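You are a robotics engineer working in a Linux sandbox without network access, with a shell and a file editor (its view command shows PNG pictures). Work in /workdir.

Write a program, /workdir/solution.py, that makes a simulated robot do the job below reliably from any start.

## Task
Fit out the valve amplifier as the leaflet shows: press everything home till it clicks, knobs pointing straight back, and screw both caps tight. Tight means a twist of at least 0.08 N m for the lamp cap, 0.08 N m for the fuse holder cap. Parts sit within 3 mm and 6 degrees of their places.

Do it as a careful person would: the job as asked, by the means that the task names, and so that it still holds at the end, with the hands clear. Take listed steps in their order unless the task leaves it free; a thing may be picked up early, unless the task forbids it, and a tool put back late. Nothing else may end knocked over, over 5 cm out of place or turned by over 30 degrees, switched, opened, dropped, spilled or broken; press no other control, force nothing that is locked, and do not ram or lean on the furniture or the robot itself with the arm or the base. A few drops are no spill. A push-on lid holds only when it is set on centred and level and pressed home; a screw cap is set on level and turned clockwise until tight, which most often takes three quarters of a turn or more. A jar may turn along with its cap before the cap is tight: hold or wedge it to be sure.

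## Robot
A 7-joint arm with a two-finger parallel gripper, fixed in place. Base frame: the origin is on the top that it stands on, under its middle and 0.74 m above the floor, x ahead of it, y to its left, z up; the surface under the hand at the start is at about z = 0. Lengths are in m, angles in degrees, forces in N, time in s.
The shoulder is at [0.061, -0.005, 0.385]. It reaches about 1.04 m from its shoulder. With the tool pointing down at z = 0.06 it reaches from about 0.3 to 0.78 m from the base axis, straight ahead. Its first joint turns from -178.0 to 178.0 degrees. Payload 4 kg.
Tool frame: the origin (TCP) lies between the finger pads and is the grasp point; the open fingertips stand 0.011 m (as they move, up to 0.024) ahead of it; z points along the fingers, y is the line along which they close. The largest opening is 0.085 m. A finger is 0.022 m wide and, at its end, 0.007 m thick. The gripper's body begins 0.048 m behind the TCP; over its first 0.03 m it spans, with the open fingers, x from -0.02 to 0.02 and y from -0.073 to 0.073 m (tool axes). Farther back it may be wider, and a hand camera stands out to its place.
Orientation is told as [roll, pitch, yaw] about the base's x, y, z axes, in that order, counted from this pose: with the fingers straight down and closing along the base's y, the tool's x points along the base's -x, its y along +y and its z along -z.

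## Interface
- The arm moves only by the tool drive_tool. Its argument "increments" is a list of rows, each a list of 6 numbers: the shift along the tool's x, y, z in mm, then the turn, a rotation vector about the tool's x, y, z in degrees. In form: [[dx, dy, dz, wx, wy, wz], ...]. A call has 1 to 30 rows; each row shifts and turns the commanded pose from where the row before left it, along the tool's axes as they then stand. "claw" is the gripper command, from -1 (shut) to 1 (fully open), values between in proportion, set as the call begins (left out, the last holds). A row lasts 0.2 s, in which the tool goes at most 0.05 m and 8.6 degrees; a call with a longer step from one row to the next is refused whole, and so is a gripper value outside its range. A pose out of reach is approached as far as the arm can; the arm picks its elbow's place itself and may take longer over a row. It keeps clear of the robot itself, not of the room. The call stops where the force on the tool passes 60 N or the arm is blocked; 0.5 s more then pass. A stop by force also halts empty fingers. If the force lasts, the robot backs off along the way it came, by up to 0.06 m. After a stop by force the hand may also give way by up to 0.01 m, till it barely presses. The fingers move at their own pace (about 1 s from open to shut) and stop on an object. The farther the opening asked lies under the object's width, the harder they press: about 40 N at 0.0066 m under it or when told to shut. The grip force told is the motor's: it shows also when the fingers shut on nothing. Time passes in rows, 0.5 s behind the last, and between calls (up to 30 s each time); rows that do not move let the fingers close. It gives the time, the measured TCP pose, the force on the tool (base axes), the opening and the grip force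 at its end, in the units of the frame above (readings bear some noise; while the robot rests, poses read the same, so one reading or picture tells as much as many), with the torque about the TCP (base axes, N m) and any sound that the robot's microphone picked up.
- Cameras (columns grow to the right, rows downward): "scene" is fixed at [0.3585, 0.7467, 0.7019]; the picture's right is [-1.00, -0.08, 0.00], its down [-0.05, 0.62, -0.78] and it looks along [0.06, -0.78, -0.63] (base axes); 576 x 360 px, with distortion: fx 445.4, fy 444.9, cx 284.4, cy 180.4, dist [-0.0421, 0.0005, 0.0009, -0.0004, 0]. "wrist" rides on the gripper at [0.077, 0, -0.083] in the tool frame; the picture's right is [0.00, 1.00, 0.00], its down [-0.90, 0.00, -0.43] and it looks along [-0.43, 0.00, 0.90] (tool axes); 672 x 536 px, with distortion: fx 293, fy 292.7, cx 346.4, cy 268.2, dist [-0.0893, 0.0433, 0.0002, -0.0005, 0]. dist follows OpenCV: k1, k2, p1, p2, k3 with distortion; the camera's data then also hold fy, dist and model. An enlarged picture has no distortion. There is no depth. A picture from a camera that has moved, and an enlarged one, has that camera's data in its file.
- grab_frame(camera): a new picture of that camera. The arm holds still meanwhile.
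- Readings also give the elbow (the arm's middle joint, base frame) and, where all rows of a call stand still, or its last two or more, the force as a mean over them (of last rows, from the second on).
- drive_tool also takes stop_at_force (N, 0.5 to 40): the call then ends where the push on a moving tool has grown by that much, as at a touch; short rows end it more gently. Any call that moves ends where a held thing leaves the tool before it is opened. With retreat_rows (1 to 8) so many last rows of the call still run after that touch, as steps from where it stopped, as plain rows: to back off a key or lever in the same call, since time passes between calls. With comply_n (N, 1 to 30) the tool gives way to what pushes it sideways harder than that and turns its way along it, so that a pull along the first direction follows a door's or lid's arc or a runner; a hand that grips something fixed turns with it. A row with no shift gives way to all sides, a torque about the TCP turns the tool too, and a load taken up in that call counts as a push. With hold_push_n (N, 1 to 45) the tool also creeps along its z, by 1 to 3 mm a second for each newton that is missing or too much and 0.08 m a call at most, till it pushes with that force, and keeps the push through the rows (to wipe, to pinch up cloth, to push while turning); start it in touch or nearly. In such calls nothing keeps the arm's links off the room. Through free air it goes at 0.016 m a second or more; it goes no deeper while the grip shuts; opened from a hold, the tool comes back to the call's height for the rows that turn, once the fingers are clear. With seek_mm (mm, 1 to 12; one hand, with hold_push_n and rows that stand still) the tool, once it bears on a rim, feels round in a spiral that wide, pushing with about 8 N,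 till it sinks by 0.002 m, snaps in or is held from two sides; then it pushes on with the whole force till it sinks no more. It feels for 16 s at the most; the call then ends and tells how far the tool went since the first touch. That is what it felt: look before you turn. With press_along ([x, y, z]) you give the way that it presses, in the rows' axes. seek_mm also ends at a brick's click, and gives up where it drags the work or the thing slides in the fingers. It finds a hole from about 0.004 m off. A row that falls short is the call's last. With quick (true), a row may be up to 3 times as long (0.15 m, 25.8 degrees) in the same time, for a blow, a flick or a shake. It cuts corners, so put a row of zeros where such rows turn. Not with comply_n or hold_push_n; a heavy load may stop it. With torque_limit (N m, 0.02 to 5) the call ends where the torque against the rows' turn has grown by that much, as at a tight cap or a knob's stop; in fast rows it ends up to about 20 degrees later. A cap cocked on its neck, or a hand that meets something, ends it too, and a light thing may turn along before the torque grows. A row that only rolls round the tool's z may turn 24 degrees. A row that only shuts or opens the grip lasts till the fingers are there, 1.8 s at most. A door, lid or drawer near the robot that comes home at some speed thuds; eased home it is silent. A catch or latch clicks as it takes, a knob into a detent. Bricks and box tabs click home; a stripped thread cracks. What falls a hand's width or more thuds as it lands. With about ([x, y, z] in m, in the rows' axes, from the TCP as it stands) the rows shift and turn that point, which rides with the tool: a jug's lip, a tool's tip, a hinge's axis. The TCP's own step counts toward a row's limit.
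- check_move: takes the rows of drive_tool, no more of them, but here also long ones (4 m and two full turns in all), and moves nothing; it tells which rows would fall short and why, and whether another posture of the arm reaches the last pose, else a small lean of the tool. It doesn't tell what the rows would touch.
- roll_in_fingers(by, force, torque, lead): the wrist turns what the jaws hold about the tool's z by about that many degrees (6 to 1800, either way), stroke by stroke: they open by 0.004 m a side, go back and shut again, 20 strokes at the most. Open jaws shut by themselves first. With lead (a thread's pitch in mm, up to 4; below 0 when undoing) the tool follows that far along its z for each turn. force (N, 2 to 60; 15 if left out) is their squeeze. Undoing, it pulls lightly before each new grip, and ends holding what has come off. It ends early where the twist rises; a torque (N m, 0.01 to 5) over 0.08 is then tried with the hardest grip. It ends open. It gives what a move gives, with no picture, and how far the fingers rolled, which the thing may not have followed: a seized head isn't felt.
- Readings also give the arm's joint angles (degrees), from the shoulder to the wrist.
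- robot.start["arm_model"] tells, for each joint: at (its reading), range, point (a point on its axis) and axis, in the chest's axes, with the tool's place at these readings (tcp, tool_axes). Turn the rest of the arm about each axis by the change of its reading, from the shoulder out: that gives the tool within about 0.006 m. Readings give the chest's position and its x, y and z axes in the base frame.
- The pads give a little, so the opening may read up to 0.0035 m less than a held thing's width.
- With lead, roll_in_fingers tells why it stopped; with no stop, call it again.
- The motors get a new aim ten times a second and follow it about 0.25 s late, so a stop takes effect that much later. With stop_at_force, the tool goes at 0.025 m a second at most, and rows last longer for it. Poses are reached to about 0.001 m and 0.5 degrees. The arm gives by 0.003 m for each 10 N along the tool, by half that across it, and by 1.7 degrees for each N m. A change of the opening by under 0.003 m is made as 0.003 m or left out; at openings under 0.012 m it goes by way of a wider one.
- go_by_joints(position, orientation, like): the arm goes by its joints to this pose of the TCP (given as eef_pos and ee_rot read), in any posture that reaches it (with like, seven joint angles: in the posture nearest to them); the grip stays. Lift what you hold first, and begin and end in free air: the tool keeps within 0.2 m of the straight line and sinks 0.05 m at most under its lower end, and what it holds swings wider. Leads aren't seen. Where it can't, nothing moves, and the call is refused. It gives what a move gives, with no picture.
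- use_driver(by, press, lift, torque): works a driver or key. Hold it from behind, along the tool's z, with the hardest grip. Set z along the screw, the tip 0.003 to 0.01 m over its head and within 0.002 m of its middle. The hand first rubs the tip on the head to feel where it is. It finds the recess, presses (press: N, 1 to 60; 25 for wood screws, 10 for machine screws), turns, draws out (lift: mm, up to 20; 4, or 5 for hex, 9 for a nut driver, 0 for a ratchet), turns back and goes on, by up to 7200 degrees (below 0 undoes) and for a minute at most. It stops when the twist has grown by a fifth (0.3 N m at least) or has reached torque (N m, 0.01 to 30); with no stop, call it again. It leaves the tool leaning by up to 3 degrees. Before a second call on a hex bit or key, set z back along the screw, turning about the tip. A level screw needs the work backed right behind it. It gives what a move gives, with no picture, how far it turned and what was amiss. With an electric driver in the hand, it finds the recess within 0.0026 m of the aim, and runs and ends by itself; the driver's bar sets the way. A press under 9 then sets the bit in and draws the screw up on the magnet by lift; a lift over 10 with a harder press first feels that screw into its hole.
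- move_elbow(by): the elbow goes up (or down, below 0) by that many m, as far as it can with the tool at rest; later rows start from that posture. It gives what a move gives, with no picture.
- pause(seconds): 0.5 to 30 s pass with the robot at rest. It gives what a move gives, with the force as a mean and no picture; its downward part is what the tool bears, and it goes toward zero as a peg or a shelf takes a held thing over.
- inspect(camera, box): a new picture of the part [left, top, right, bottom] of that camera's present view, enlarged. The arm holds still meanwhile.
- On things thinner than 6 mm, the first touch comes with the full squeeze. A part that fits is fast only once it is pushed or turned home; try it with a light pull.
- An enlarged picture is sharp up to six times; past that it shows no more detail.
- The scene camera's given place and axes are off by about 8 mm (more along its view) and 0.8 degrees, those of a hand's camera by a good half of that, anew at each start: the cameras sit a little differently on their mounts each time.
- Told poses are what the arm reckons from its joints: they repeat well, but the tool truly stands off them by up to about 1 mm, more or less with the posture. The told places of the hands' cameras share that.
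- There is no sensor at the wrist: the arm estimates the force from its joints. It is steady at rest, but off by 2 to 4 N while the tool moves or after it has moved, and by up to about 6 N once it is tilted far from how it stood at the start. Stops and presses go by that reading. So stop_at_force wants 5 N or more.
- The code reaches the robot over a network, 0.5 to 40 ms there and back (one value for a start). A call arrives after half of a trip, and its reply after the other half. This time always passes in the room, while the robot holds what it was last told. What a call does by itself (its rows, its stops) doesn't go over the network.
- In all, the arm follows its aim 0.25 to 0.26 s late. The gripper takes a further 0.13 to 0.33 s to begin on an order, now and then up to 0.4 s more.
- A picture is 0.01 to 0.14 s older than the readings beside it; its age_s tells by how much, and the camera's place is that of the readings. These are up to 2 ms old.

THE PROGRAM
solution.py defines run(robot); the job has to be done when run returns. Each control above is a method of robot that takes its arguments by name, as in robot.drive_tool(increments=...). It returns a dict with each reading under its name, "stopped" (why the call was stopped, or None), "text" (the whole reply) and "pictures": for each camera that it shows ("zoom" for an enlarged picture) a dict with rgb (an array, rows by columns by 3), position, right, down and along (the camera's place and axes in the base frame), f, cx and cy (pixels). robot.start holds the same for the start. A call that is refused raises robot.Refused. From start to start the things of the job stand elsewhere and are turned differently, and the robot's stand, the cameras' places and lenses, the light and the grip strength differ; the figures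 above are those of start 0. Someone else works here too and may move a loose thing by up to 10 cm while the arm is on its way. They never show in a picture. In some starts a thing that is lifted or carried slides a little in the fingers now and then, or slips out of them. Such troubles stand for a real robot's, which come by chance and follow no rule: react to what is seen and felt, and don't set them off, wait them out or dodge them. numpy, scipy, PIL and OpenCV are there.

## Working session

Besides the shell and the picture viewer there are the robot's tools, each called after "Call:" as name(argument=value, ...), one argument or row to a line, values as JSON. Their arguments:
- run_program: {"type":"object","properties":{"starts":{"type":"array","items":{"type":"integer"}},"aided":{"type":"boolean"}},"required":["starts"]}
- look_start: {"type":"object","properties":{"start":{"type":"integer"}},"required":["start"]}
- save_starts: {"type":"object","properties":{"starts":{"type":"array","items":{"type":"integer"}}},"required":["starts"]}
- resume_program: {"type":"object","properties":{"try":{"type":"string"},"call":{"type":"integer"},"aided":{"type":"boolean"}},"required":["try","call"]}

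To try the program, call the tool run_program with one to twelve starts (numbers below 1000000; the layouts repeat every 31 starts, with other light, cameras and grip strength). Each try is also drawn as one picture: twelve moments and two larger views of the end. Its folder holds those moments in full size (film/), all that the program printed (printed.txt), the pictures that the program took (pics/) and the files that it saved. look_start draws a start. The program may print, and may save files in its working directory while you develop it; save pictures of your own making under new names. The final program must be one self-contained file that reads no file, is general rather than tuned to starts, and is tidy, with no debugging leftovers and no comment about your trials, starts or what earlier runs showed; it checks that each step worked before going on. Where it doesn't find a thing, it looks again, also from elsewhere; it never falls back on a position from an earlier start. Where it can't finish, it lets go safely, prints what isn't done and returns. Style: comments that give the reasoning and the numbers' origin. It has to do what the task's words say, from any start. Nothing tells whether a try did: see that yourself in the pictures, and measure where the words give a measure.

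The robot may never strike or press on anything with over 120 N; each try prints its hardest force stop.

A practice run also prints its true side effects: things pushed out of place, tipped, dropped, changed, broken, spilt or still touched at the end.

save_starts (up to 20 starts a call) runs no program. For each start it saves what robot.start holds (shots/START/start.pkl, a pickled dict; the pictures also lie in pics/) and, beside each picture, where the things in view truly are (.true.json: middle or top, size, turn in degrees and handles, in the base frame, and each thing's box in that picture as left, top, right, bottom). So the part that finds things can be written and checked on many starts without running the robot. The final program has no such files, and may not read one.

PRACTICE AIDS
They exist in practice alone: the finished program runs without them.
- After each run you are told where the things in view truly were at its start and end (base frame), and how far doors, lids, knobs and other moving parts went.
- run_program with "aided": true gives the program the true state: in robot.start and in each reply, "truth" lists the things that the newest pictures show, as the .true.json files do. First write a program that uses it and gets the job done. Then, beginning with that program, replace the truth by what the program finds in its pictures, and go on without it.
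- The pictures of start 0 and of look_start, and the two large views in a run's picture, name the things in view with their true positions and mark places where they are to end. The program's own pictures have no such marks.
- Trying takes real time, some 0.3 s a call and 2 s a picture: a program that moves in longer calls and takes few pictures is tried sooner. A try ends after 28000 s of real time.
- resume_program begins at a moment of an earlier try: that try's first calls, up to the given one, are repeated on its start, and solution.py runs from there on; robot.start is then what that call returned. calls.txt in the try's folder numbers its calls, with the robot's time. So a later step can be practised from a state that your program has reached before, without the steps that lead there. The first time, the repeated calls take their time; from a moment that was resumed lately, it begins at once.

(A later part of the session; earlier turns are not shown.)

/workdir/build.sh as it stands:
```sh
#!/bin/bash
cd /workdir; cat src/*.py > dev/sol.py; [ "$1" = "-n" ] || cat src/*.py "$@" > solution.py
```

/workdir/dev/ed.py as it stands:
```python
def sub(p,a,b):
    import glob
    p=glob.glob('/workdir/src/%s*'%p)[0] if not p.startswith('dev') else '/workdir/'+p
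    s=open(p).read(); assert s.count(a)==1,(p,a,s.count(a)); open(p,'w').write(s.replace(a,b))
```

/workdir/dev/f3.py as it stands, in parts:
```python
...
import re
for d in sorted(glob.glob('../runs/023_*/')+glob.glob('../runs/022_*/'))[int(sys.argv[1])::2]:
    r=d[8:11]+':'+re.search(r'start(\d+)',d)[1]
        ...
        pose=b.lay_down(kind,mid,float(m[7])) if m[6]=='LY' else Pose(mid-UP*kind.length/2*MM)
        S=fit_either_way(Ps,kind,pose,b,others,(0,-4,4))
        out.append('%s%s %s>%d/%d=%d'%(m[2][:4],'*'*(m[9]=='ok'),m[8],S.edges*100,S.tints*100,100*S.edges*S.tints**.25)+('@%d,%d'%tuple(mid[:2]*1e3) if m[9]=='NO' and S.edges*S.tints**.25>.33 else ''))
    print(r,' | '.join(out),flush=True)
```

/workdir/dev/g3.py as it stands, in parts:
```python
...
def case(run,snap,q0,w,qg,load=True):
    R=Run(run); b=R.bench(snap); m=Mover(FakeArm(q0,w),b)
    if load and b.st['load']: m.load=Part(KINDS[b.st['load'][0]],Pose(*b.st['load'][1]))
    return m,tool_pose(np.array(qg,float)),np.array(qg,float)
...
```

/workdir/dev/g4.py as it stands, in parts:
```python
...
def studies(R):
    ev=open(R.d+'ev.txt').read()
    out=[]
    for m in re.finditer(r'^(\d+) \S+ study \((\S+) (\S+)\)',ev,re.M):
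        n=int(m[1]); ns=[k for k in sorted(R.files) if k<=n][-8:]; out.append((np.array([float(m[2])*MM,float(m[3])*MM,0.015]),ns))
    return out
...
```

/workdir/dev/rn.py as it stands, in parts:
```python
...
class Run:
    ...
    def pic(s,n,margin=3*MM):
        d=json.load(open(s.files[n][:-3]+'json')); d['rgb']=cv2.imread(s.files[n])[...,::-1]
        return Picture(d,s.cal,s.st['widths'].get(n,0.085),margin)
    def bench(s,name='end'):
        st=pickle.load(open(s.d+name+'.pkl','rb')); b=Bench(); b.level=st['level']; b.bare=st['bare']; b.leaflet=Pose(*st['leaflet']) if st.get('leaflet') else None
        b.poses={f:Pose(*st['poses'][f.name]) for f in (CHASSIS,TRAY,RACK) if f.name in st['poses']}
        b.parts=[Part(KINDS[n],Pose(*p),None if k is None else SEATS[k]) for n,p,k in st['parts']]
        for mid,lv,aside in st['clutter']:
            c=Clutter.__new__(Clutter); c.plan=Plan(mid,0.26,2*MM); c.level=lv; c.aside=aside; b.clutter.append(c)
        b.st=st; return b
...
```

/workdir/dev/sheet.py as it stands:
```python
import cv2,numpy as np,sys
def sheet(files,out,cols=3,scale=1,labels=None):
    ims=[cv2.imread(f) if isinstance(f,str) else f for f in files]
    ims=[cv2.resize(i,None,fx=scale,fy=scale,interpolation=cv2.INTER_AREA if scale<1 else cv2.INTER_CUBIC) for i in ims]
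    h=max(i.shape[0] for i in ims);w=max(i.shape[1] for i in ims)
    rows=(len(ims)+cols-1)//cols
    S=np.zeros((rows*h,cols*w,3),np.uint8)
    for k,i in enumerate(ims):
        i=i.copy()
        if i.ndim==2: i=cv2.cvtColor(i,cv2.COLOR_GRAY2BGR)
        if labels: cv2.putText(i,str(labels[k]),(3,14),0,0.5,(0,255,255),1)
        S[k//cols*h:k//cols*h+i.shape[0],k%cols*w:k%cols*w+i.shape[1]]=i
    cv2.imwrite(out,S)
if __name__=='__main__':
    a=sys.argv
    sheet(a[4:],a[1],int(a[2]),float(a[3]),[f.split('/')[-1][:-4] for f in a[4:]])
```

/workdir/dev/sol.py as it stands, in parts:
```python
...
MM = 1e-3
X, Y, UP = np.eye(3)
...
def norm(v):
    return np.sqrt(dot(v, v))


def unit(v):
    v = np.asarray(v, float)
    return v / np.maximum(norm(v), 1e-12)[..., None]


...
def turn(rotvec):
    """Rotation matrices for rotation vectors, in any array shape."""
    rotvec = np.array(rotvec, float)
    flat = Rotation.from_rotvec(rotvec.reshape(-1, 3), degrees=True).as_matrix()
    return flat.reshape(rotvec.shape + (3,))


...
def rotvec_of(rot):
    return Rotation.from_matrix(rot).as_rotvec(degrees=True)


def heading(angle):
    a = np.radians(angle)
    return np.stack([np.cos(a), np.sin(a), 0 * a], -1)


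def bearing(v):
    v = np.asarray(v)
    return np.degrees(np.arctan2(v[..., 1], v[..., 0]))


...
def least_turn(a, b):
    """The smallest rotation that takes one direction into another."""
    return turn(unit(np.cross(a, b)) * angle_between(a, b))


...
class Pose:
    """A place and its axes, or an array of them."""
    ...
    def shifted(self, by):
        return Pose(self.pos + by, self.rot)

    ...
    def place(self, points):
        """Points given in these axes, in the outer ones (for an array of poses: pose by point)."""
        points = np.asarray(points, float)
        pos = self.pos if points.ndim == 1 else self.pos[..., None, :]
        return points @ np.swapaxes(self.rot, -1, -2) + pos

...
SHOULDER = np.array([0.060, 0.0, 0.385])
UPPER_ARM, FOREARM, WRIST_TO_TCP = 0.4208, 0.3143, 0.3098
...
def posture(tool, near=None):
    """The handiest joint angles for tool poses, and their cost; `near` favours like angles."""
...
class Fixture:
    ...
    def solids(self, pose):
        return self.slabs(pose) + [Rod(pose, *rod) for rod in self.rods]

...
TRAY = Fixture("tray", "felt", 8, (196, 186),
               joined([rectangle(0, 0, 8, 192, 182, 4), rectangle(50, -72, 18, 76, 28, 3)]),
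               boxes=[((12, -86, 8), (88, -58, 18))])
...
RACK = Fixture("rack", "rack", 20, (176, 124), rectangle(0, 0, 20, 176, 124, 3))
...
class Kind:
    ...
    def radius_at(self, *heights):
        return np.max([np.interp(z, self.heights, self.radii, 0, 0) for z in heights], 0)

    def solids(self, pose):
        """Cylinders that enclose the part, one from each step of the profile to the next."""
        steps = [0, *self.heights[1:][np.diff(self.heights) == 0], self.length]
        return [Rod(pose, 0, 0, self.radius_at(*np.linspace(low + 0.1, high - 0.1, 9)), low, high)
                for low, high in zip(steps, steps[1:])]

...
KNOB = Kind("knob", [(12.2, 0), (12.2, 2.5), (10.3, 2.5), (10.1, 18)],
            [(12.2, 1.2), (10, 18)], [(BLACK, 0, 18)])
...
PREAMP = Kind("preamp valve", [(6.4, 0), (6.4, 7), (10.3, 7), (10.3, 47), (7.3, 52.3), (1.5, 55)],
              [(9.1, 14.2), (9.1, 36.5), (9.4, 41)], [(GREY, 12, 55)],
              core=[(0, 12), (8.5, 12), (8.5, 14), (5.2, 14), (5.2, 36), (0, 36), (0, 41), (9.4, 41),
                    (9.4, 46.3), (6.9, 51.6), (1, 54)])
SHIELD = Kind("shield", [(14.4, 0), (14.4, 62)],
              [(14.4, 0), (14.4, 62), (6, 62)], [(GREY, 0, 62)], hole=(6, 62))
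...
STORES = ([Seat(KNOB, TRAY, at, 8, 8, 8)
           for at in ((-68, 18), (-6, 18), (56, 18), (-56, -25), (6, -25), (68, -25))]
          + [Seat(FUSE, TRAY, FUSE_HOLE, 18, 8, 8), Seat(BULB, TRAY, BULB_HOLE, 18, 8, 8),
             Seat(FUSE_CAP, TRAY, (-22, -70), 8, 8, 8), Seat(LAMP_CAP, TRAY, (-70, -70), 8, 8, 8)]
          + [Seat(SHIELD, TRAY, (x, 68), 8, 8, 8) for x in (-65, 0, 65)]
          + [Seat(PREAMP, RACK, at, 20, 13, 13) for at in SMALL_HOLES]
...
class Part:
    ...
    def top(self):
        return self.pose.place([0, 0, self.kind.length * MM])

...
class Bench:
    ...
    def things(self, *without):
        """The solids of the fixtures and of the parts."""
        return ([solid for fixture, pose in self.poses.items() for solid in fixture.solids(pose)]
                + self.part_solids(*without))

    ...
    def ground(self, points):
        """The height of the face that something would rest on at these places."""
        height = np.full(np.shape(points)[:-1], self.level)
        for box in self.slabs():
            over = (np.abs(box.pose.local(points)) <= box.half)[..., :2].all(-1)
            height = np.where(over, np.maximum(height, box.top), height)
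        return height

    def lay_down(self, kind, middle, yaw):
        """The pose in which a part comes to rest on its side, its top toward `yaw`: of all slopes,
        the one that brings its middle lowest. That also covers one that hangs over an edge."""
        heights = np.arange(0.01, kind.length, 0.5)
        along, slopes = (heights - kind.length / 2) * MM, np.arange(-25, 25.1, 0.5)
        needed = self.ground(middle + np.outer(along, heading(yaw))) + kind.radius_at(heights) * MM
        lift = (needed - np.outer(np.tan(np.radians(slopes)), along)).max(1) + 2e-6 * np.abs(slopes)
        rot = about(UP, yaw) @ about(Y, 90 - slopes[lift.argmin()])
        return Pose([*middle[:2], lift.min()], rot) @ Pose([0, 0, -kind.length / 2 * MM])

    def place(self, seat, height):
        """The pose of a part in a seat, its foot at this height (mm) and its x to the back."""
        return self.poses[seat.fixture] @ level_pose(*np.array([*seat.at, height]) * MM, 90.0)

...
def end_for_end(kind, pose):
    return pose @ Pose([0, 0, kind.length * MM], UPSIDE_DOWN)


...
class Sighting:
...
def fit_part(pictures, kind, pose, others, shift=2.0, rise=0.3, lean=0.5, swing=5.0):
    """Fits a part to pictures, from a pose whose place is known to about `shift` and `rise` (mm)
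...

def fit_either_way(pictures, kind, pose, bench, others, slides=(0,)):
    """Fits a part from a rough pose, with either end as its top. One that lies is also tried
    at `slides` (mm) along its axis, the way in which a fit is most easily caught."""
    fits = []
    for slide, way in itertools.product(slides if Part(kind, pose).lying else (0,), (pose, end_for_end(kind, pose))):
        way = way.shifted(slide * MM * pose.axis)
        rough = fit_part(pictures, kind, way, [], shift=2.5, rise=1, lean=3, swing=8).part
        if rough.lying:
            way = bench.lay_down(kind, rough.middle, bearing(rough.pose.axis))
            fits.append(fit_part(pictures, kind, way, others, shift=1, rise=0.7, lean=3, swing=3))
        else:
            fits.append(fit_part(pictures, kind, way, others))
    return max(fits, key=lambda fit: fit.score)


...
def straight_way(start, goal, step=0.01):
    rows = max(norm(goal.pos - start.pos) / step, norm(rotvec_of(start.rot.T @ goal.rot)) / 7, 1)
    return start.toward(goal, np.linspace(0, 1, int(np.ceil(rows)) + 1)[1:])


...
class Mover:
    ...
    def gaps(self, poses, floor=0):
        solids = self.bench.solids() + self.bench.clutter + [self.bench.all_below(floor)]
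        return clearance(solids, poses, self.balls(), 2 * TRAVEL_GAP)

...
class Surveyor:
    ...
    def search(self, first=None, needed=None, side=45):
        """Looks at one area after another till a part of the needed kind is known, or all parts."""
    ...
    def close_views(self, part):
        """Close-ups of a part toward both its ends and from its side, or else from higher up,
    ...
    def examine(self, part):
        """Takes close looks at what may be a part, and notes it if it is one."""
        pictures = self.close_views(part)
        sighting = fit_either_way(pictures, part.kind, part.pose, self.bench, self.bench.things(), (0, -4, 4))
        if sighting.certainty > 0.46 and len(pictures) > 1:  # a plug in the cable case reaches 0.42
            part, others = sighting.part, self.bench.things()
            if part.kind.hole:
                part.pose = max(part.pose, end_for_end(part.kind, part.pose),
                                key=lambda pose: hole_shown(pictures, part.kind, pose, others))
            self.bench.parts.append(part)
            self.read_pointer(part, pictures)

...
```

View /workdir/view/b.png

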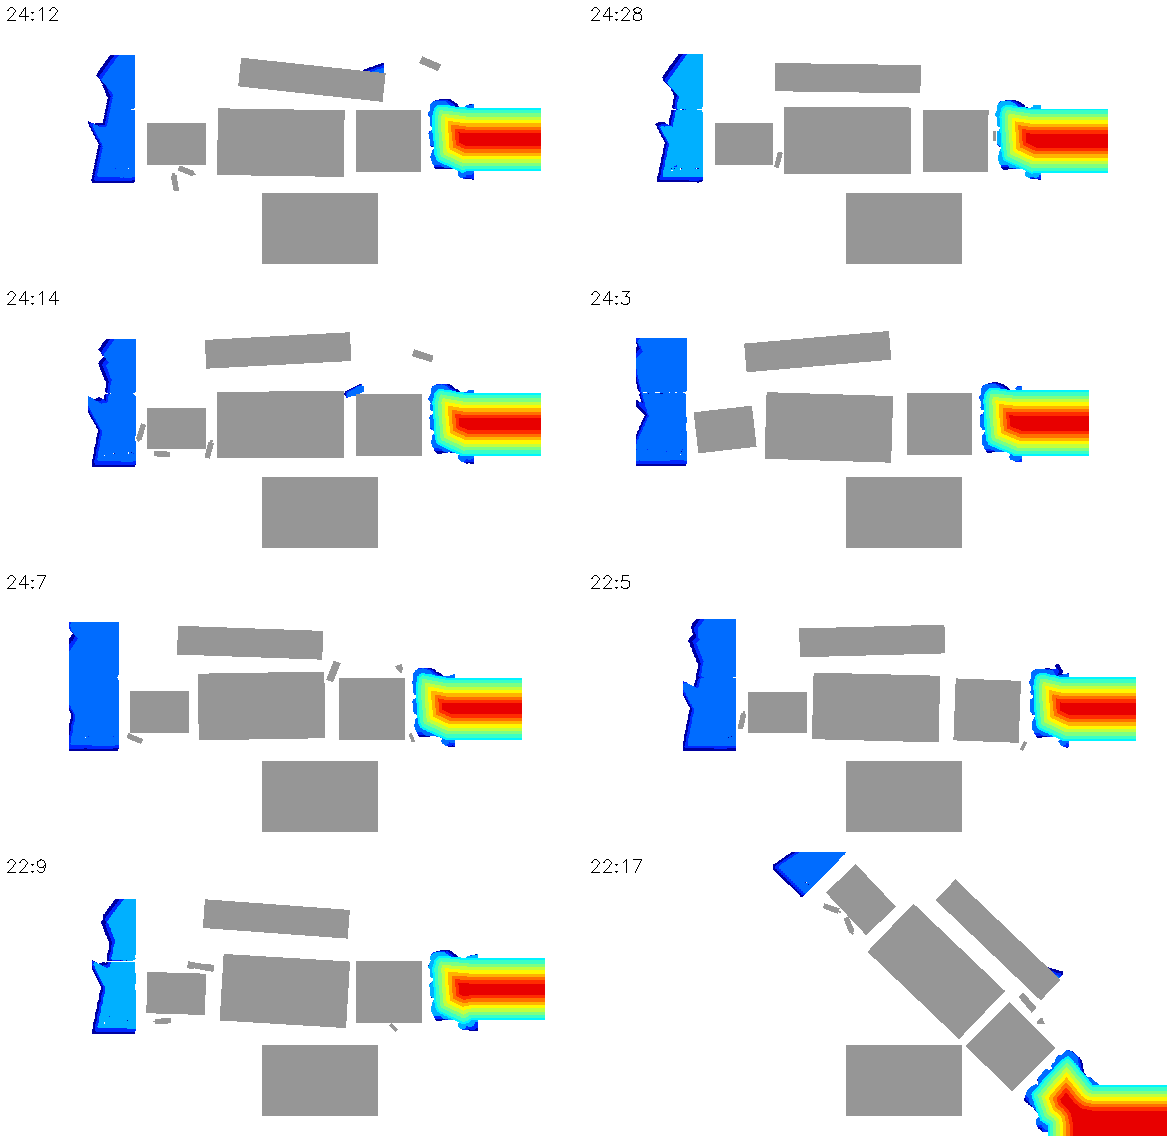

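```bash
cd /workdir/dev; grep -h "PLAN bulb" ../runs/024_start{28,11,2,3,7,14,8}/ev.txt | cut -c1-120; python3 - <<'E'
from g3 import *
m,g,q=case('24:7','t0700',[-87,89,-3,135,-100,64,-148],0.029,[35,39,-5,105,-19,50,-40]); m.bench.clutter=[]
pose,q=m.arm.tool,m.arm.joints
outward = unit((pose.pos - WRIST_TO_TCP * pose.axis - SHOULDER) * [1, 1, 0]); righting=rotvec_of(least_turn(pose.axis, -UP))
for rise in (0.15,0.25):
  for out, share in itertools.product((0.4, 0.8,1.2), (0, 0.3,0.6)):
    over = Pose(pose.pos + rise * UP + out * min(rise, 0.2) * outward, turn(share * righting) @ pose.rot)
    qw,c=posture(straight_way(pose,over,0.03),q); print(rise,out,share,np.isfinite(c).astype(int),qw[-1].round(),np.abs(np.diff([q,*qw],axis=0)).max().round(), (m.gaps(straight_way(pose,over,0.03))*1e3).round().min())
E
sed -n '/== seat 7/,/== seat 8/p' ../runs/024_start14/ev.txt | cut -c1-150 | head -30; grep "study\|examine" ../runs/024_start14/ev.txt | cut -c1-130
```

```text
261 t378 PLAN bulb (293 -229 6) LY-179/87 c15.7 END a90 h14 tilt3 -> lay cpu4
283 t416 PLAN bulb (449 -90 3) LY0/88 c8.8 a90 h26 tilt2 -> lay cpu2
306 t447 PLAN bulb (449 -90 4) LY-31/88 c8.2 a90 h26 tilt2 -> lay cpu2
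328 t472 PLAN bulb (450 -90 4) LY-31/88 c8.2 a90 h26 tilt2 -> lay cpu2
350 t497 PLAN bulb (449 -90 3) LY-31/88 c8.3 a90 h26 tilt2 -> lay cpu2
372 t522 PLAN bulb (450 -90 4) LY-30/88 c8.2 a90 h26 tilt2 -> lay cpu2
392 t545 PLAN bulb (449 -90 3) LY-30/88 c8.3 a90 h26 tilt2 -> lay cpu2
412 t568 PLAN bulb (450 -89 4) LY-30/88 c8.2 a90 h26 tilt2 -> lay cpu2
434 t593 PLAN bulb (449 -90 4) LY-30/88 c8.2 a90 h26 tilt2 -> lay cpu2
454 t616 PLAN bulb (450 -90 4) LY-31/88 c8.2 a90 h26 tilt2 -> lay cpu2
476 t642 PLAN bulb (449 -89 4) LY-30/88 c7.7 a37 h14 tilt51 -> seat cpu2
267 t371 PLAN bulb (347 3 3) LY177/87 c13.9 END a90 h15 tilt15 -> lay cpu2
304 t425 PLAN bulb (455 -147 4) LY-63/87 c5.6 a30 h14 tilt57 -> seat cpu2
251 t365 PLAN bulb (196 -205 12) LY-29/88 c11.0 DRAG (45.0 0.0 0.0) tilt15 cpu3
300 t451 PLAN bulb (181 -250 4) LY-19/87 c8.6 a90 h14 tilt3 -> lay cpu4
321 t486 PLAN bulb (30 -389 4) LY-90/86 c6.2 a45 h14 tilt41 -> seat cpu2
404 t603 PLAN bulb (317 -163 12) LY178/87 c8.5 a90 h24 tilt3 -> lay cpu4
427 t638 PLAN bulb (449 -120 4) LY-60/88 c5.8 a30 h14 tilt58 -> seat cpu2
278 t418 PLAN bulb (192 -234 4) LY22/87 c9.7 a90 h0 tilt3 -> lay cpu3
302 t454 PLAN bulb (479 -90 4) LY-60/86 c5.3 a30 h14 tilt56 -> seat cpu2
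607 t994 PLAN bulb (206 -235 21) up1 c1.6 a22 h19 tilt21 -> seat cpu2
284 t427 PLAN bulb (207 -184 21) up0 c1.4 a22 h17 tilt22 -> seat cpu2
0.15 0.4 0 [1 1 1 1 1 1] [-98.  59. -19. 139.  92. -50.   0.] 183.0 28.0
0.15 0.4 0.3 [1 1 0 0 0 1] [-75.  37.  -5. 141. -93.  44. 161.] 348.0 28.0
0.15 0.4 0.6 [1 0 0 0 1 1] [-57.  24.  -5. 135. -68.  25. 115.] 343.0 28.0
0.15 0.8 0 [1 1 1 1 1 1 1] [-98.  57. -19. 129. -79.  52. 164.] 253.0 28.0
0.15 0.8 0.3 [1 1 1 1 1 1 1] [-77.  38.  -5. 131. -81.  45. 148.] 296.0 28.0
0.15 0.8 0.6 [1 1 1 1 1 1 1] [-62.  28.  -5. 126. -55.  29. 106.] 310.0 28.0
0.15 1.2 0 [1 1 1 1 1 1 1 1] [-92.  56. -11. 118. -75.  61. 154.] 184.0 28.0
0.15 1.2 0.3 [1 1 1 1 1 1 1 1] [-78.  41.  -5. 120. -71.  47. 136.] 281.0 28.0
0.15 1.2 0.6 [1 1 1 1 1 1 1 1] [-65.  32.  -5. 116. -46.  34.  99.] 322.0 28.0
0.25 0.4 0 [1 1 1 1 1 1 1 1 1] [-87.  35.  -5. 137. -78.  66. 155.] 182.0 28.0
0.25 0.4 0.3 [1 1 0 0 0 1 1 1 1] [-72.  18.   0. 133. -69.  52. 126.] 349.0 28.0
0.25 0.4 0.6 [1 0 0 0 0 1 1 1 1] [-59.  11.  -5. 124. -38.  41.  82.] 344.0 28.0
0.25 0.8 0 [1 1 1 1 1 1 1 1 1 1] [-87.  39.  -5. 123. -74.  69. 143.] 184.0 28.0
0.25 0.8 0.3 [1 1 1 1 1 1 1 1 1 1] [-78.  25.  -5. 120. -61.  54. 118.] 193.0 28.0
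0.25 0.8 0.6 [1 1 1 1 1 1 1 1 1 1] [-65.  19.  -5. 113. -35.  47.  82.] 325.0 28.0
0.25 1.2 0 [1 1 1 1 1 1 1 1 1 1 1 1] [-87.  44.  -5. 107. -70.  72. 132.] 184.0 28.0
0.25 1.2 0.3 [1 1 1 1 1 1 1 1 1 1 1 1] [-79.  33.  -5. 105. -56.  59. 111.] 254.0 28.0
0.25 1.2 0.6 [1 1 1 1 1 1 1 1 1 1 1 1] [-65.  27.   0.  99. -34.  54.  83.] 313.0 28.0
607 t994 == seat 7 bulb
607 t994 PLAN bulb (206 -235 21) up1 c1.6 a22 h19 tilt21 -> seat cpu2
611 t1000  glance bulb 87/34 d (0.5 0.1 -0.0) a0.0 z7.8  T(-0.6 -0.9 -0.5)/0 
615 t1005  grip w10.4/10.0 f46 off (-0.2 -0.2 -0.3)
619 t1011  held 95/88 d (-1.0 -0.4 -0.5) a2.7  TAKEN T(-1.1 -0.4 -0.6)/2
620 t1011  refit s0.87 (0.2 -0.1 -0.0) -0.06
624 t1014  held 95/85 d (0.3 0.1 0.4) a0.4  TAKEN T(-0.8 -0.3 -0.8)/2
624 t1014  inserted foot (0.3 0.2 57.9) clicks 0
627 t1017  glance bulb 98/40 d (1.0 0.2 0.2) a0.7 z53.1  T(-0.2 -0.3 -0.1)/0 
637 t1029  top press True
637 t1029 == seat 8 fuse cap
41 t62 study (278.8 479.4) missing {'knob': 6, 'fuse': 1, 'bulb': 1, 'fuse cap': 1, 'lamp cap': 1, 'preamp valve': 3, 'shield': 3}
57 t82 study (279.3 -160.6) missing {'knob': 1, 'preamp valve': 3, 'shield': 2}
68 t111 examine shield (486 -266 13) LY-108/90 80/80 ok T(-0.9 0.0 -0.5)/90
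78 t125 examine shield (376 -64 15) LY-66/94 35/79 NO T(-1.3 -0.7 -6.7)/97
91 t150 examine shield (183 626 13) LY-90/94 37/97 NO 
102 t168 examine shield (320 630 13) LY5/87 27/98 NO 
114 t193 examine preamp valve (206 372 9) LY165/90 71/76 ok T(-0.4 -0.1 -0.0)/90
123 t206 examine preamp valve (255 579 9) LY-18/89 65/91 ok T(-0.9 0.2 -0.1)/90
135 t229 examine preamp valve (191 519 10) LY-93/90 76/82 ok T(-1.0 -0.4 -0.7)/90
147 t257 examine knob (252 -125 15) up1 83/66 ok T(-1.0 -0.6 -1.1)/0
164 t273 study (279.0 159.4) missing {'shield': 1}
175 t298 examine shield (377 -60 14) LY118/88 37/80 NO T(-0.5 3.2 -7.8)/97
185 t311 examine shield (361 -42 30) up0 12/20 NO T(-16.5 21.6 8.7)/97
203 t333 study (179.5 -340.6) missing {'shield': 1}
213 t355 examine shield (404 -588 13) LY180/90 14/65 NO 
224 t376 examine shield (410 -533 14) LY-15/91 13/62 NO 
243 t401 study (178.6 659.4) missing {'shield': 1}
254 t427 examine shield (397 611 14) LY-0/90 34/95 NO 
266 t450 examine shield (421 626 14) LY-98/94 22/95 NO 
285 t477 study (58.7 -250.0) missing {'shield': 1}
303 t504 study (58.8 459.3) missing {'shield': 1}
316 t540 examine shield (-164 218 14) LY178/85 10/62 NO 
331 t580 examine shield (-134 224 14) LY169/88 9/49 NO 
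340 t595 examine shield (140 708 30) LY-158/180 14/26 NO 
361 t620 study (529.3 -140.3) missing {'shield': 1}
372 t642 examine shield (375 -62 15) LY112/91 41/74 NO T(-2.8 1.7 -6.9)/97
389 t681 examine shield (761 42 14) LY-1/91 18/42 NO 
401 t706 examine shield (365 100 82) LY-34/179 24/22 NO 
418 t724 study (528.8 459.7) missing {'shield': 1}
428 t744 examine shield (311 629 14) LY-175/91 21/98 NO 
440 t771 examine shield (770 423 30) LY104/180 18/68 NO 
451 t798 examine shield (608 371 13) LY3/92 22/93 NO 
1005 t1664 study (268.9 471.5) missing {'shield': 1}
1016 t1690 examine shield (500 629 11) LY177/92 34/99 NO 
1025 t1702 examine shield (515 603 30) LY90/180 15/77 NO 
1035 t1720 examine shield (186 713 14) LY-68/84 18/96 NO 
1054 t1749 study (279.0 -165.4) missing {'shield': 1}
1066 t1778 examine shield (461 -29 13) LY109/90 81/83 ok T(-0.7 -0.2 -0.2)/90
```

```bash
cd /workdir; python3 dev/rn.py 4 0.5 24:14 72 75 78 53 24:2 256 263 272 284; awk '$1>=256 && $1<=266' runs/024_start2/log.txt | cut -c1-230; sed -n '/== seat 7/,/== seat 8/p' runs/024_start2/ev.txt | cut -c1-150 | head -8; cd dev; python3 - <<'E'
from rn import *
R=Run('24:14'); last=None
for n,T in R.st['truths'].items():
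    t=[(x['centre'],x['yaw'],x['tilt']) for x in T if x['name']=='valve shield' and 0.36<x['centre'][0]<0.48 and x['centre'][1]>-0.1]
    if t and t!=last: print(n,t); last=t
E
```

```text
256 drive incre=4 t 375.3 [243.1, -229.8, 159.7] [1, -14, 150] F [-0.4, 1.5, -0.7] Tz -0.08 w 6.0 0 q [-38, 32, 11, 122, -1, 39, 20]  
257 pause secon=0.5 t 376.3 [242.9, -229.6, 159.4] [1, -14, 150] F [-0.3, 1.7, -0.8] Tz -0.1 w 6.0 0 q [-39, 32, 11, 122, -1, 39, 20]  
258 inspect
259 drive incre=13 t 379.6 [246.1, -180.3, 157.9] [-11, -12, -121] F [1.3, -0.9, -0.7] Tz -0.1 w 6.0 0 q [-36, 30, -7, 131, 27, 34, 63]  
260 pause secon=0.5 t 380.6 [246.0, -180.6, 157.7] [-11, -12, -121] F [1.4, -0.9, -0.6] Tz -0.1 w 6.0 0 q [-36, 30, -7, 131, 27, 34, 63]  
261 inspect
262 drive incre=30 t 387.2 [152.3, -194.2, 148.2] [17, -16, 18] F [1.5, 2.1, -1.0] Tz 0.05 w 6.0 0 q [-56, 37, 36, 134, -42, 47, -32]  
263 drive incre=10 t 389.8 [127.8, -228.7, 150.0] [27, -2, -56] F [2.4, 3.5, -1.1] Tz -0.01 w 6.0 0 q [-65, 43, 50, 135, -57, 60, -73]  
264 go_by  t 392.6 [128.0, -229.1, 151.1] [27, -2, -55] F [0.8, 2.8, -2.5] Tz -0.06 w 6.0 0 q [-99, 34, 2, 133, -36, 37, -102]  
265 pause secon=0.5 t 393.7 [128.1, -228.9, 151.0] [27, -2, -55] F [0.7, 2.8, -2.5] Tz -0.06 w 6.0 0 q [-99, 34, 2, 133, -36, 37, -101]  
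266 inspect
251 t365 == seat 7 bulb
251 t365 PLAN bulb (196 -205 12) LY-29/88 c11.0 DRAG (45.0 0.0 0.0) tilt15 cpu3
255 t374  glance bulb 38/0 d (-2.8 1.1 0.0) a5.1 z11.8   FAIL
266 t394  glance3 bulb 22/0 d (-3.0 1.0 1.5) a4.5 z11.8   FAIL
266 t394 TROUBLE the bulb is not where it should be
285 t420 study (196.4 -205.4) missing {'bulb': 1}
300 t451 examine bulb (181 -250 4) LY-19/87 82/86 ok 
300 t451 PLAN bulb (181 -250 4) LY-19/87 c8.6 a90 h14 tilt3 -> lay cpu4
4 [([0.378, -0.064, 0.022], 108.0, 97)]
473 [([0.378, -0.064, 0.022], 107.0, 97)]
485 [([0.378, -0.064, 0.022], 106.0, 97)]
508 [([0.378, -0.064, 0.022], 105.0, 97)]
518 [([0.378, -0.064, 0.022], 103.0, 97)]
543 [([0.378, -0.064, 0.022], 102.0, 97)]
555 [([0.378, -0.064, 0.022], 101.0, 97)]
577 [([0.378, -0.064, 0.022], 100.0, 97)]
588 [([0.379, -0.064, 0.022], 96.0, 97)]
607 [([0.379, -0.064, 0.022], 94.0, 97)]
619 [([0.379, -0.064, 0.022], 93.0, 97)]
641 [([0.379, -0.064, 0.021], 90.0, 97)]
648 [([0.379, -0.064, 0.021], 89.0, 97)]
723 [([0.38, -0.064, 0.021], 78.0, 97)]
735 [([0.38, -0.064, 0.021], 76.0, 97)]
745 [([0.38, -0.064, 0.021], 66.0, 96)]
818 [([0.462, -0.029, 0.014], 19.0, 90)]
```

View /workdir/view/a.png

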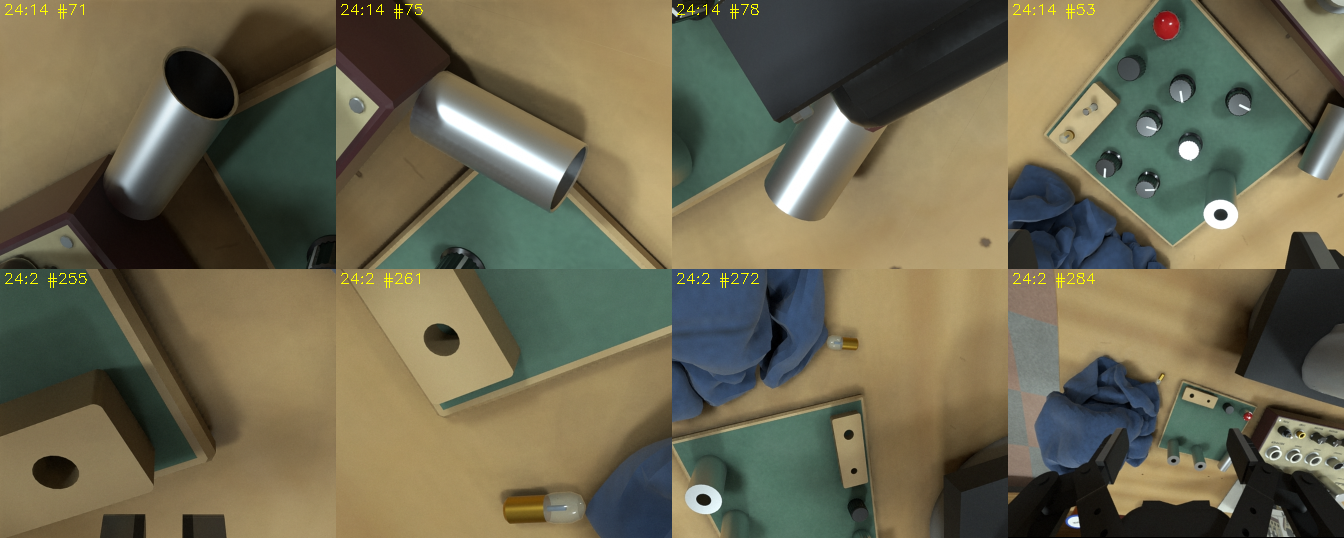

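```bash
cd /workdir/dev; python3 - <<'E'
from ed import sub
sub('55','''        needed = self.ground(middle + np.outer(along, heading(yaw))) + kind.radius_at(heights) * MM
''','''        line, radii = middle + np.outer(along, heading(yaw)), kind.radius_at(heights) * MM
        below = self.ground(line)
        needed = below + radii
        for share in (-0.7, -0.35, 0.35, 0.7):  # its flank may rest on a low step, though not on a wall
            step = self.ground(line + np.outer(share * radii, heading(yaw + 90)))
            needed = np.where(step < below + radii, np.maximum(needed, step + radii * np.sqrt(1 - share ** 2)), needed)
''')
sub('57','''def fit_either_way(pictures, kind, pose, bench, others, slides=(0,)):
    """Fits a part from a rough pose, with either end as its top. One that lies is also tried
    at `slides` (mm) along its axis, the way in which a fit is most easily caught."""
    fits = []
    for slide, way in itertools.product(slides if Part(kind, pose).lying else (0,), (pose, end_for_end(kind, pose))):
        way = way.shifted(slide * MM * pose.axis)
        rough = fit_part(pictures, kind, way, [], shift=2.5, rise=1, lean=3, swing=8).part
        if rough.lying:
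            way = bench.lay_down(kind, rough.middle, bearing(rough.pose.axis))
            fits.append(fit_part(pictures, kind, way, others, shift=1, rise=0.7, lean=3, swing=3))
''','''def fit_either_way(pictures, kind, pose, bench, others, thorough=False):
    """Fits a part from a rough pose, with either end as its top. If thorough, one that lies is also
    tried slid along its axis, where a fit is most easily caught, and propped up on something (mm)."""
    fits, starts = [], [(0, 0), (-4, 0), (4, 0), (0, 5), (0, 11)]
    for (slide, lift), way in itertools.product(starts if thorough and Part(kind, pose).lying else starts[:1],
                                                (pose, end_for_end(kind, pose))):
        way = way.shifted((slide * pose.axis + lift * UP) * MM)
        rough = fit_part(pictures, kind, way, [], shift=2.5, rise=1 + lift / 5, lean=3 + lift / 2, swing=8).part
        if rough.lying:
            way = rough.pose if lift else bench.lay_down(kind, rough.middle, bearing(rough.pose.axis))
            fits.append(fit_part(pictures, kind, way, others, shift=1, rise=0.7, lean=3, swing=3))
            fits[-1].edges -= 0.03 * bool(lift)  # the plainer account wins a tie
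''')
sub('70','''self.bench.things(), (0, -4, 4))''','''self.bench.things(), thorough=True)''')
E
cd ..; ./build.sh -n; cd dev; sed -i "s/others,(0,-4,4))/others,True)/; s#glob.glob('../runs/023_\*/')+glob.glob('../runs/022_\*/')#glob.glob('../runs/024_*/')+glob.glob('../runs/023_*/')#; s/'@%d,%d'%tuple(mid\[:2\]\*1e3)/'@%d,%d,%d'%tuple(S.part.middle*1e3)/" f3.py; (python3 f3.py 0 > /tmp/a.txt 2>&1 & python3 f3.py 1 > /tmp/b.txt 2>&1; wait); sort /tmp/a.txt /tmp/b.txt | sed -E 's/ [0-9]+\/[0-9]+>/ /g' | cut -c1-420
```

```text
023:11 prea* 66/81=62 | prea* 68/89=66 | bulb* 81/88=78 | knob* 87/62=77
023:2 shie* 70/79=66 | prea* 71/87=69 | bulb 78/82=75@196,-205,12 | bulb 11/84=10 | bulb 18/56=16 | bulb* 84/87=81 | shie 18/93=18 | shie* 64/85=62 | shie 20/36=16 | shie* 80/49=67 | shie* 80/48=67 | shie* 75/48=63
023:28 shie* 67/83=64 | prea* 75/85=73 | bulb 67/80=64@294,-229,5 | bulb 23/86=22 | bulb 11/66=10 | bulb 34/75=32 | bulb 21/81=20 | bulb 29/43=23 | bulb 26/45=22 | bulb 27/64=24 | bulb 25/24=18 | bulb 19/30=14 | bulb 8/0=1 | bulb 33/55=28 | bulb 45/74=42@195,776,13 | bulb 16/46=13 | bulb 24/32=18 | bulb 27/8=15 | bulb 11/0=2 | bulb 20/84=20 | bulb 22/61=19 | bulb 28/38=22 | bulb 32/37=25 | bulb 25/47=20
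023:3 shie* 69/77=65 | bulb 78/82=74@317,-163,12 | bulb 17/27=12
023:4 prea* 73/87=70 | bulb* 85/92=83
023:6 shie* 71/90=69 | shie* 78/86=75 | shie* 68/88=66 | prea* 66/86=64 | lamp* 72/78=68 | bulb 83/83=80@260,-187,4 | bulb 15/34=11 | bulb 18/16=11 | bulb 68/89=66@260,-187,4 | bulb 23/84=22 | bulb 18/75=17 | bulb 21/55=18 | bulb 14/72=13 | bulb 23/37=18 | shie* 77/87=74
023:7 
023:8 shie* 80/88=77 | shie* 84/77=78 | prea* 81/87=79 | lamp* 85/65=76 | knob* 78/74=72 | shie 25/77=24 | shie* 87/47=73 | shie* 85/47=70
024:11 prea* 66/86=64 | prea* 72/78=67 | bulb* 62/92=61
024:12 shie* 82/92=80 | shie* 76/74=71 | prea* 72/88=69 | prea* 75/77=70 | bulb* 88/76=82
024:14 shie* 80/80=76 | shie 79/82=76@376,-64,21 | shie 38/98=38@181,626,15 | shie 30/96=30 | prea* 70/76=66 | prea* 61/90=60 | prea* 76/82=72 | knob* 85/67=77 | shie 17/17=11 | shie 22/63=20 | shie 18/56=15 | shie 35/96=35@397,611,13 | shie 26/95=26 | shie 16/59=14 | shie 15/51=13 | shie 8/38=6 | shie 22/41=17 | shie 18/36=14 | shie 18/71=16 | shie 27/88=26 | shie 31/99=31 | shie 7/79=6 | shie 25/96=25 | shie* 81/83
024:2 shie* 75/81=71 | prea* 70/86=67 | bulb* 84/80=80 | bulb* 83/88=81
024:28 shie* 69/86=67 | prea* 75/85=72 | bulb* 75/89=73
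024:3 shie* 71/85=68 | bulb 80/82=76@317,-163,12 | bulb 17/26=12 | bulb 22/45=18 | bulb 42/58=37@279,410,64 | bulb 25/7=13
024:7 shie* 71/85=68 | shie* 72/84=69 | shie* 68/80=64 | prea* 70/80=66 | bulb* 76/76=71 | shie* 77/87=74
024:8 shie* 75/92=74 | shie* 80/75=75 | prea* 78/88=76 | lamp* 87/68=80 | knob* 85/73=79
```

```bash
cd /workdir; grep "study\|examine" runs/024_start3/ev.txt | cut -c1-130; python3 dev/rn.py 4 0.5 24:3 $(grep -m1 "examine bulb" runs/024_start3/ev.txt | awk '{print $1-6, $1-3, $1, 50}')
```

```text
40 t64 study (281.2 586.9) missing {'knob': 6, 'fuse': 1, 'bulb': 1, 'fuse cap': 1, 'lamp cap': 1, 'shield': 3}
57 t87 study (261.4 -52.8) missing {'bulb': 1, 'shield': 1}
68 t118 examine shield (363 -113 22) LY-95/90 74/85 ok T(1.0 -0.3 0.1)/90
78 t136 examine bulb (322 -163 12) LY178/87 36/62 NO 
88 t150 examine bulb (336 -53 21) up0 21/18 NO 
99 t168 examine bulb (347 -43 21) up0 16/45 NO 
116 t185 study (271.3 267.0) missing {'bulb': 1}
127 t207 examine bulb (279 411 65) up1 40/60 NO 
138 t226 examine bulb (271 396 65) up0 25/8 NO 
155 t246 study (156.3 -230.7) missing {'bulb': 1}
164 t260 examine bulb (318 -162 7) LY179/80 42/73 NO 
179 t281 study (186.7 769.8) missing {'bulb': 1}
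202 t331 study (-80.9 -206.5) missing {'bulb': 1}
220 t358 study (60.6 573.5) missing {'bulb': 1}
239 t388 study (511.9 -40.6) missing {'bulb': 1}
248 t405 examine bulb (317 -163 12) LY178/87 83/82 ok 
763 t1161 study (355.5 -66.9) missing {'shield': 1}
774 t1186 examine shield (337 -57 21) LY118/90 77/86 ok T(0.9 -0.4 -0.4)/90
```

View /workdir/view/a.png

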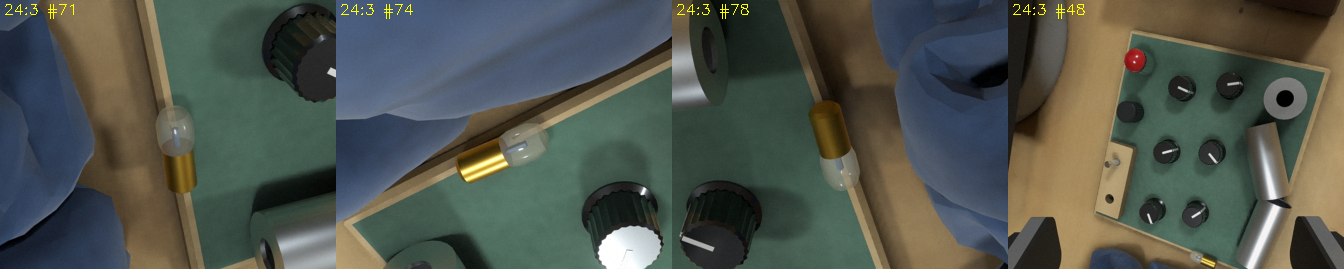

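```bash
cd /workdir/dev; python3 - <<'E'
from ed import sub
sub('70','''        pictures = self.close_views(part)
        sighting = fit_either_way(pictures, part.kind, part.pose, self.bench, self.bench.things(), thorough=True)
        if sighting.certainty > 0.46 and len(pictures) > 1:  # a plug in the cable case reaches 0.42
            part, others = sighting.part, self.bench.things()
''','''        pictures, others, sighting = self.close_views(part), self.bench.things(), Sighting(part, 0, 0)
        for _ in range(2):  # from a poor start, the fit needs a second round
            if sighting.certainty < 0.6:
                sighting = fit_either_way(pictures, part.kind, sighting.part.pose, self.bench, others, thorough=True)
        if sighting.certainty > 0.46 and len(pictures) > 1:  # a plug in the cable case reaches 0.42
            part = sighting.part
''')
E
cd ..; ./build.sh -n; cd dev; cat > g5.py <<'E'
from g4 import *
TN={'knob':'amplifier knob','fuse':'mains fuse','bulb':'pilot bulb','shield':'valve shield','rectifier':'rectifier valve','fuse cap':'fuse holder cap'}
for d in sorted(glob.glob('../runs/024_*/')+glob.glob('../runs/023_*/')+glob.glob('../runs/022_*/'))[int(sys.argv[1])::2]:
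    r=d[8:11]+':'+re.search(r'start(\d+)',d)[1]
    try: R=Run(r); b=R.bench(sorted(glob.glob(R.d+'s0*.pkl'))[0][-9:-4])
    except Exception as e: continue
    if TRAY not in b.poses or RACK not in b.poses: continue
    out=[]; fx=[s for f,p in b.poses.items() for s in f.solids(p)]
    for mid,ns in studies(R)[:4]:
        P=[R.pic(n) for n in ns if 'zoom' in R.files[n]]
        T=[t for n in ns for t in R.st['truths'].get(n,[])]
        for seat in STORES:
            if norm((b.poses[seat.fixture].pos-mid)[:2])>0.05 or seat in [o[0] for o in out]: continue
            S=fit_part(P,seat.kind,b.place(seat,seat.home),fx,lean=0.3+(seat.mouth-seat.home)/seat.kind.radius)
            there=any(p.kind is seat.kind and p.upright and norm(p.middle-S.part.middle)<0.004 for p in b.parts)
            tr=[t for t in T if t['name']==TN.get(seat.kind.name,seat.kind.name)]
            true=any(norm(np.array(t['centre'])-S.part.middle)<0.006 and t['tilt']<20 for t in tr)
            out.append((seat,S,there,true,len(tr)))
    print(r,'TRUE:',' '.join('%s%d/%d'%(o[0].kind.name[:3],o[1].edges*100,o[1].tints*100) for o in sorted([o for o in out if o[3] or (o[2] and o[0].kind not in(SHIELD,PREAMP,KNOB))],key=lambda o:o[1].certainty)[:4]),
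      ' FALSE:',' '.join('%s%d/%d%s'%(o[0].kind.name[:3],o[1].edges*100,o[1].tints*100,'!'*o[2]) for o in sorted([o for o in out if not(o[3] or (o[2] and o[0].kind not in(SHIELD,PREAMP,KNOB)))],key=lambda o:-o[1].certainty)[:3]),flush=True)
E
(python3 g5.py 0 > /tmp/a.txt 2>&1 & python3 g5.py 1 > /tmp/b.txt 2>&1; wait); sort /tmp/a.txt /tmp/b.txt
```

```text
022:0 TRUE: lam51/58 pre50/80 kno63/37 shi54/70  FALSE: kno65/43! shi16/61! bul28/0
022:1 TRUE: kno51/44 pre45/79 bul62/22 lam51/52  FALSE: kno67/54! pre8/0 pre9/0
022:17 TRUE: lam58/49 pre53/77 rec59/63 kno61/56  FALSE: kno74/65! shi8/38 bul21/0
022:2 TRUE: lam54/52 pre49/80 pre49/82 rec57/65  FALSE: kno70/62! bul26/1 shi9/16
022:22 TRUE: lam55/58 pre53/82 pre55/82 kno66/45  FALSE: kno70/47! shi9/47 bul23/0
022:28 TRUE: lam53/54 pre53/82 kno67/47 pre59/79  FALSE: kno66/56! bul33/0 pre12/8
022:5 TRUE: pre47/86 lam58/54 pre52/86 kno64/44  FALSE: bul32/0 shi7/25 pre9/2
022:9 TRUE: lam49/55 pre54/84 kno62/53 pre59/80  FALSE: kno73/59! bul29/0 pre9/9
023:11 TRUE: pre42/82 kno54/42 lam54/51 fus56/56  FALSE: kno66/53! bul26/0 pre10/5
023:2 TRUE: lam52/52 pre50/81 pre52/80 kno64/43  FALSE: kno73/61! bul27/1 shi7/14
023:28 TRUE: lam55/53 pre55/83 pre60/79 kno69/47  FALSE: kno71/53! bul31/0 pre11/8
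023:3 TRUE: pre42/80 pre46/77 lam51/57 kno57/41  FALSE: kno69/46! shi15/56! bul29/0
023:4 TRUE: lam53/59 pre51/83 pre54/82 kno62/49  FALSE: kno70/49! bul25/0 pre11/4
023:6 TRUE: pre47/80 kno59/44 rec58/61 fus59/60  FALSE: kno70/56! bul26/0 shi8/40
023:8 TRUE: pre50/80 pre51/82 bul77/24 kno67/49  FALSE: kno68/45! lam16/4 shi8/32
024:11 TRUE: pre43/81 lam53/53 kno59/40 fus56/57  FALSE: kno65/55! bul27/1 pre9/2
024:12 TRUE: kno56/43 kno62/41 lam58/54 pre54/81  FALSE: kno73/46! shi14/42 bul27/0
024:14 TRUE: bul67/22 lam60/50 kno66/43 kno67/51  FALSE: pre10/4 pre9/5 shi10/0
024:2 TRUE: pre51/81 kno59/46 pre51/81 lam58/52  FALSE: kno67/60! bul33/0 shi9/15
024:28 TRUE: lam55/53 pre55/82 pre60/79 kno67/62  FALSE: kno66/57! bul33/0 shi8/30
024:3 TRUE: pre44/81 kno52/43 pre46/78 pre48/80  FALSE: kno66/46! shi14/55! bul29/0
024:7 TRUE: pre43/82 kno56/37 pre47/81 kno58/38  FALSE: kno67/41! bul25/1 shi7/43
024:8 TRUE: pre52/80 pre54/83 bul76/25 kno65/47  FALSE: kno69/45! lam8/24 shi7/31
```

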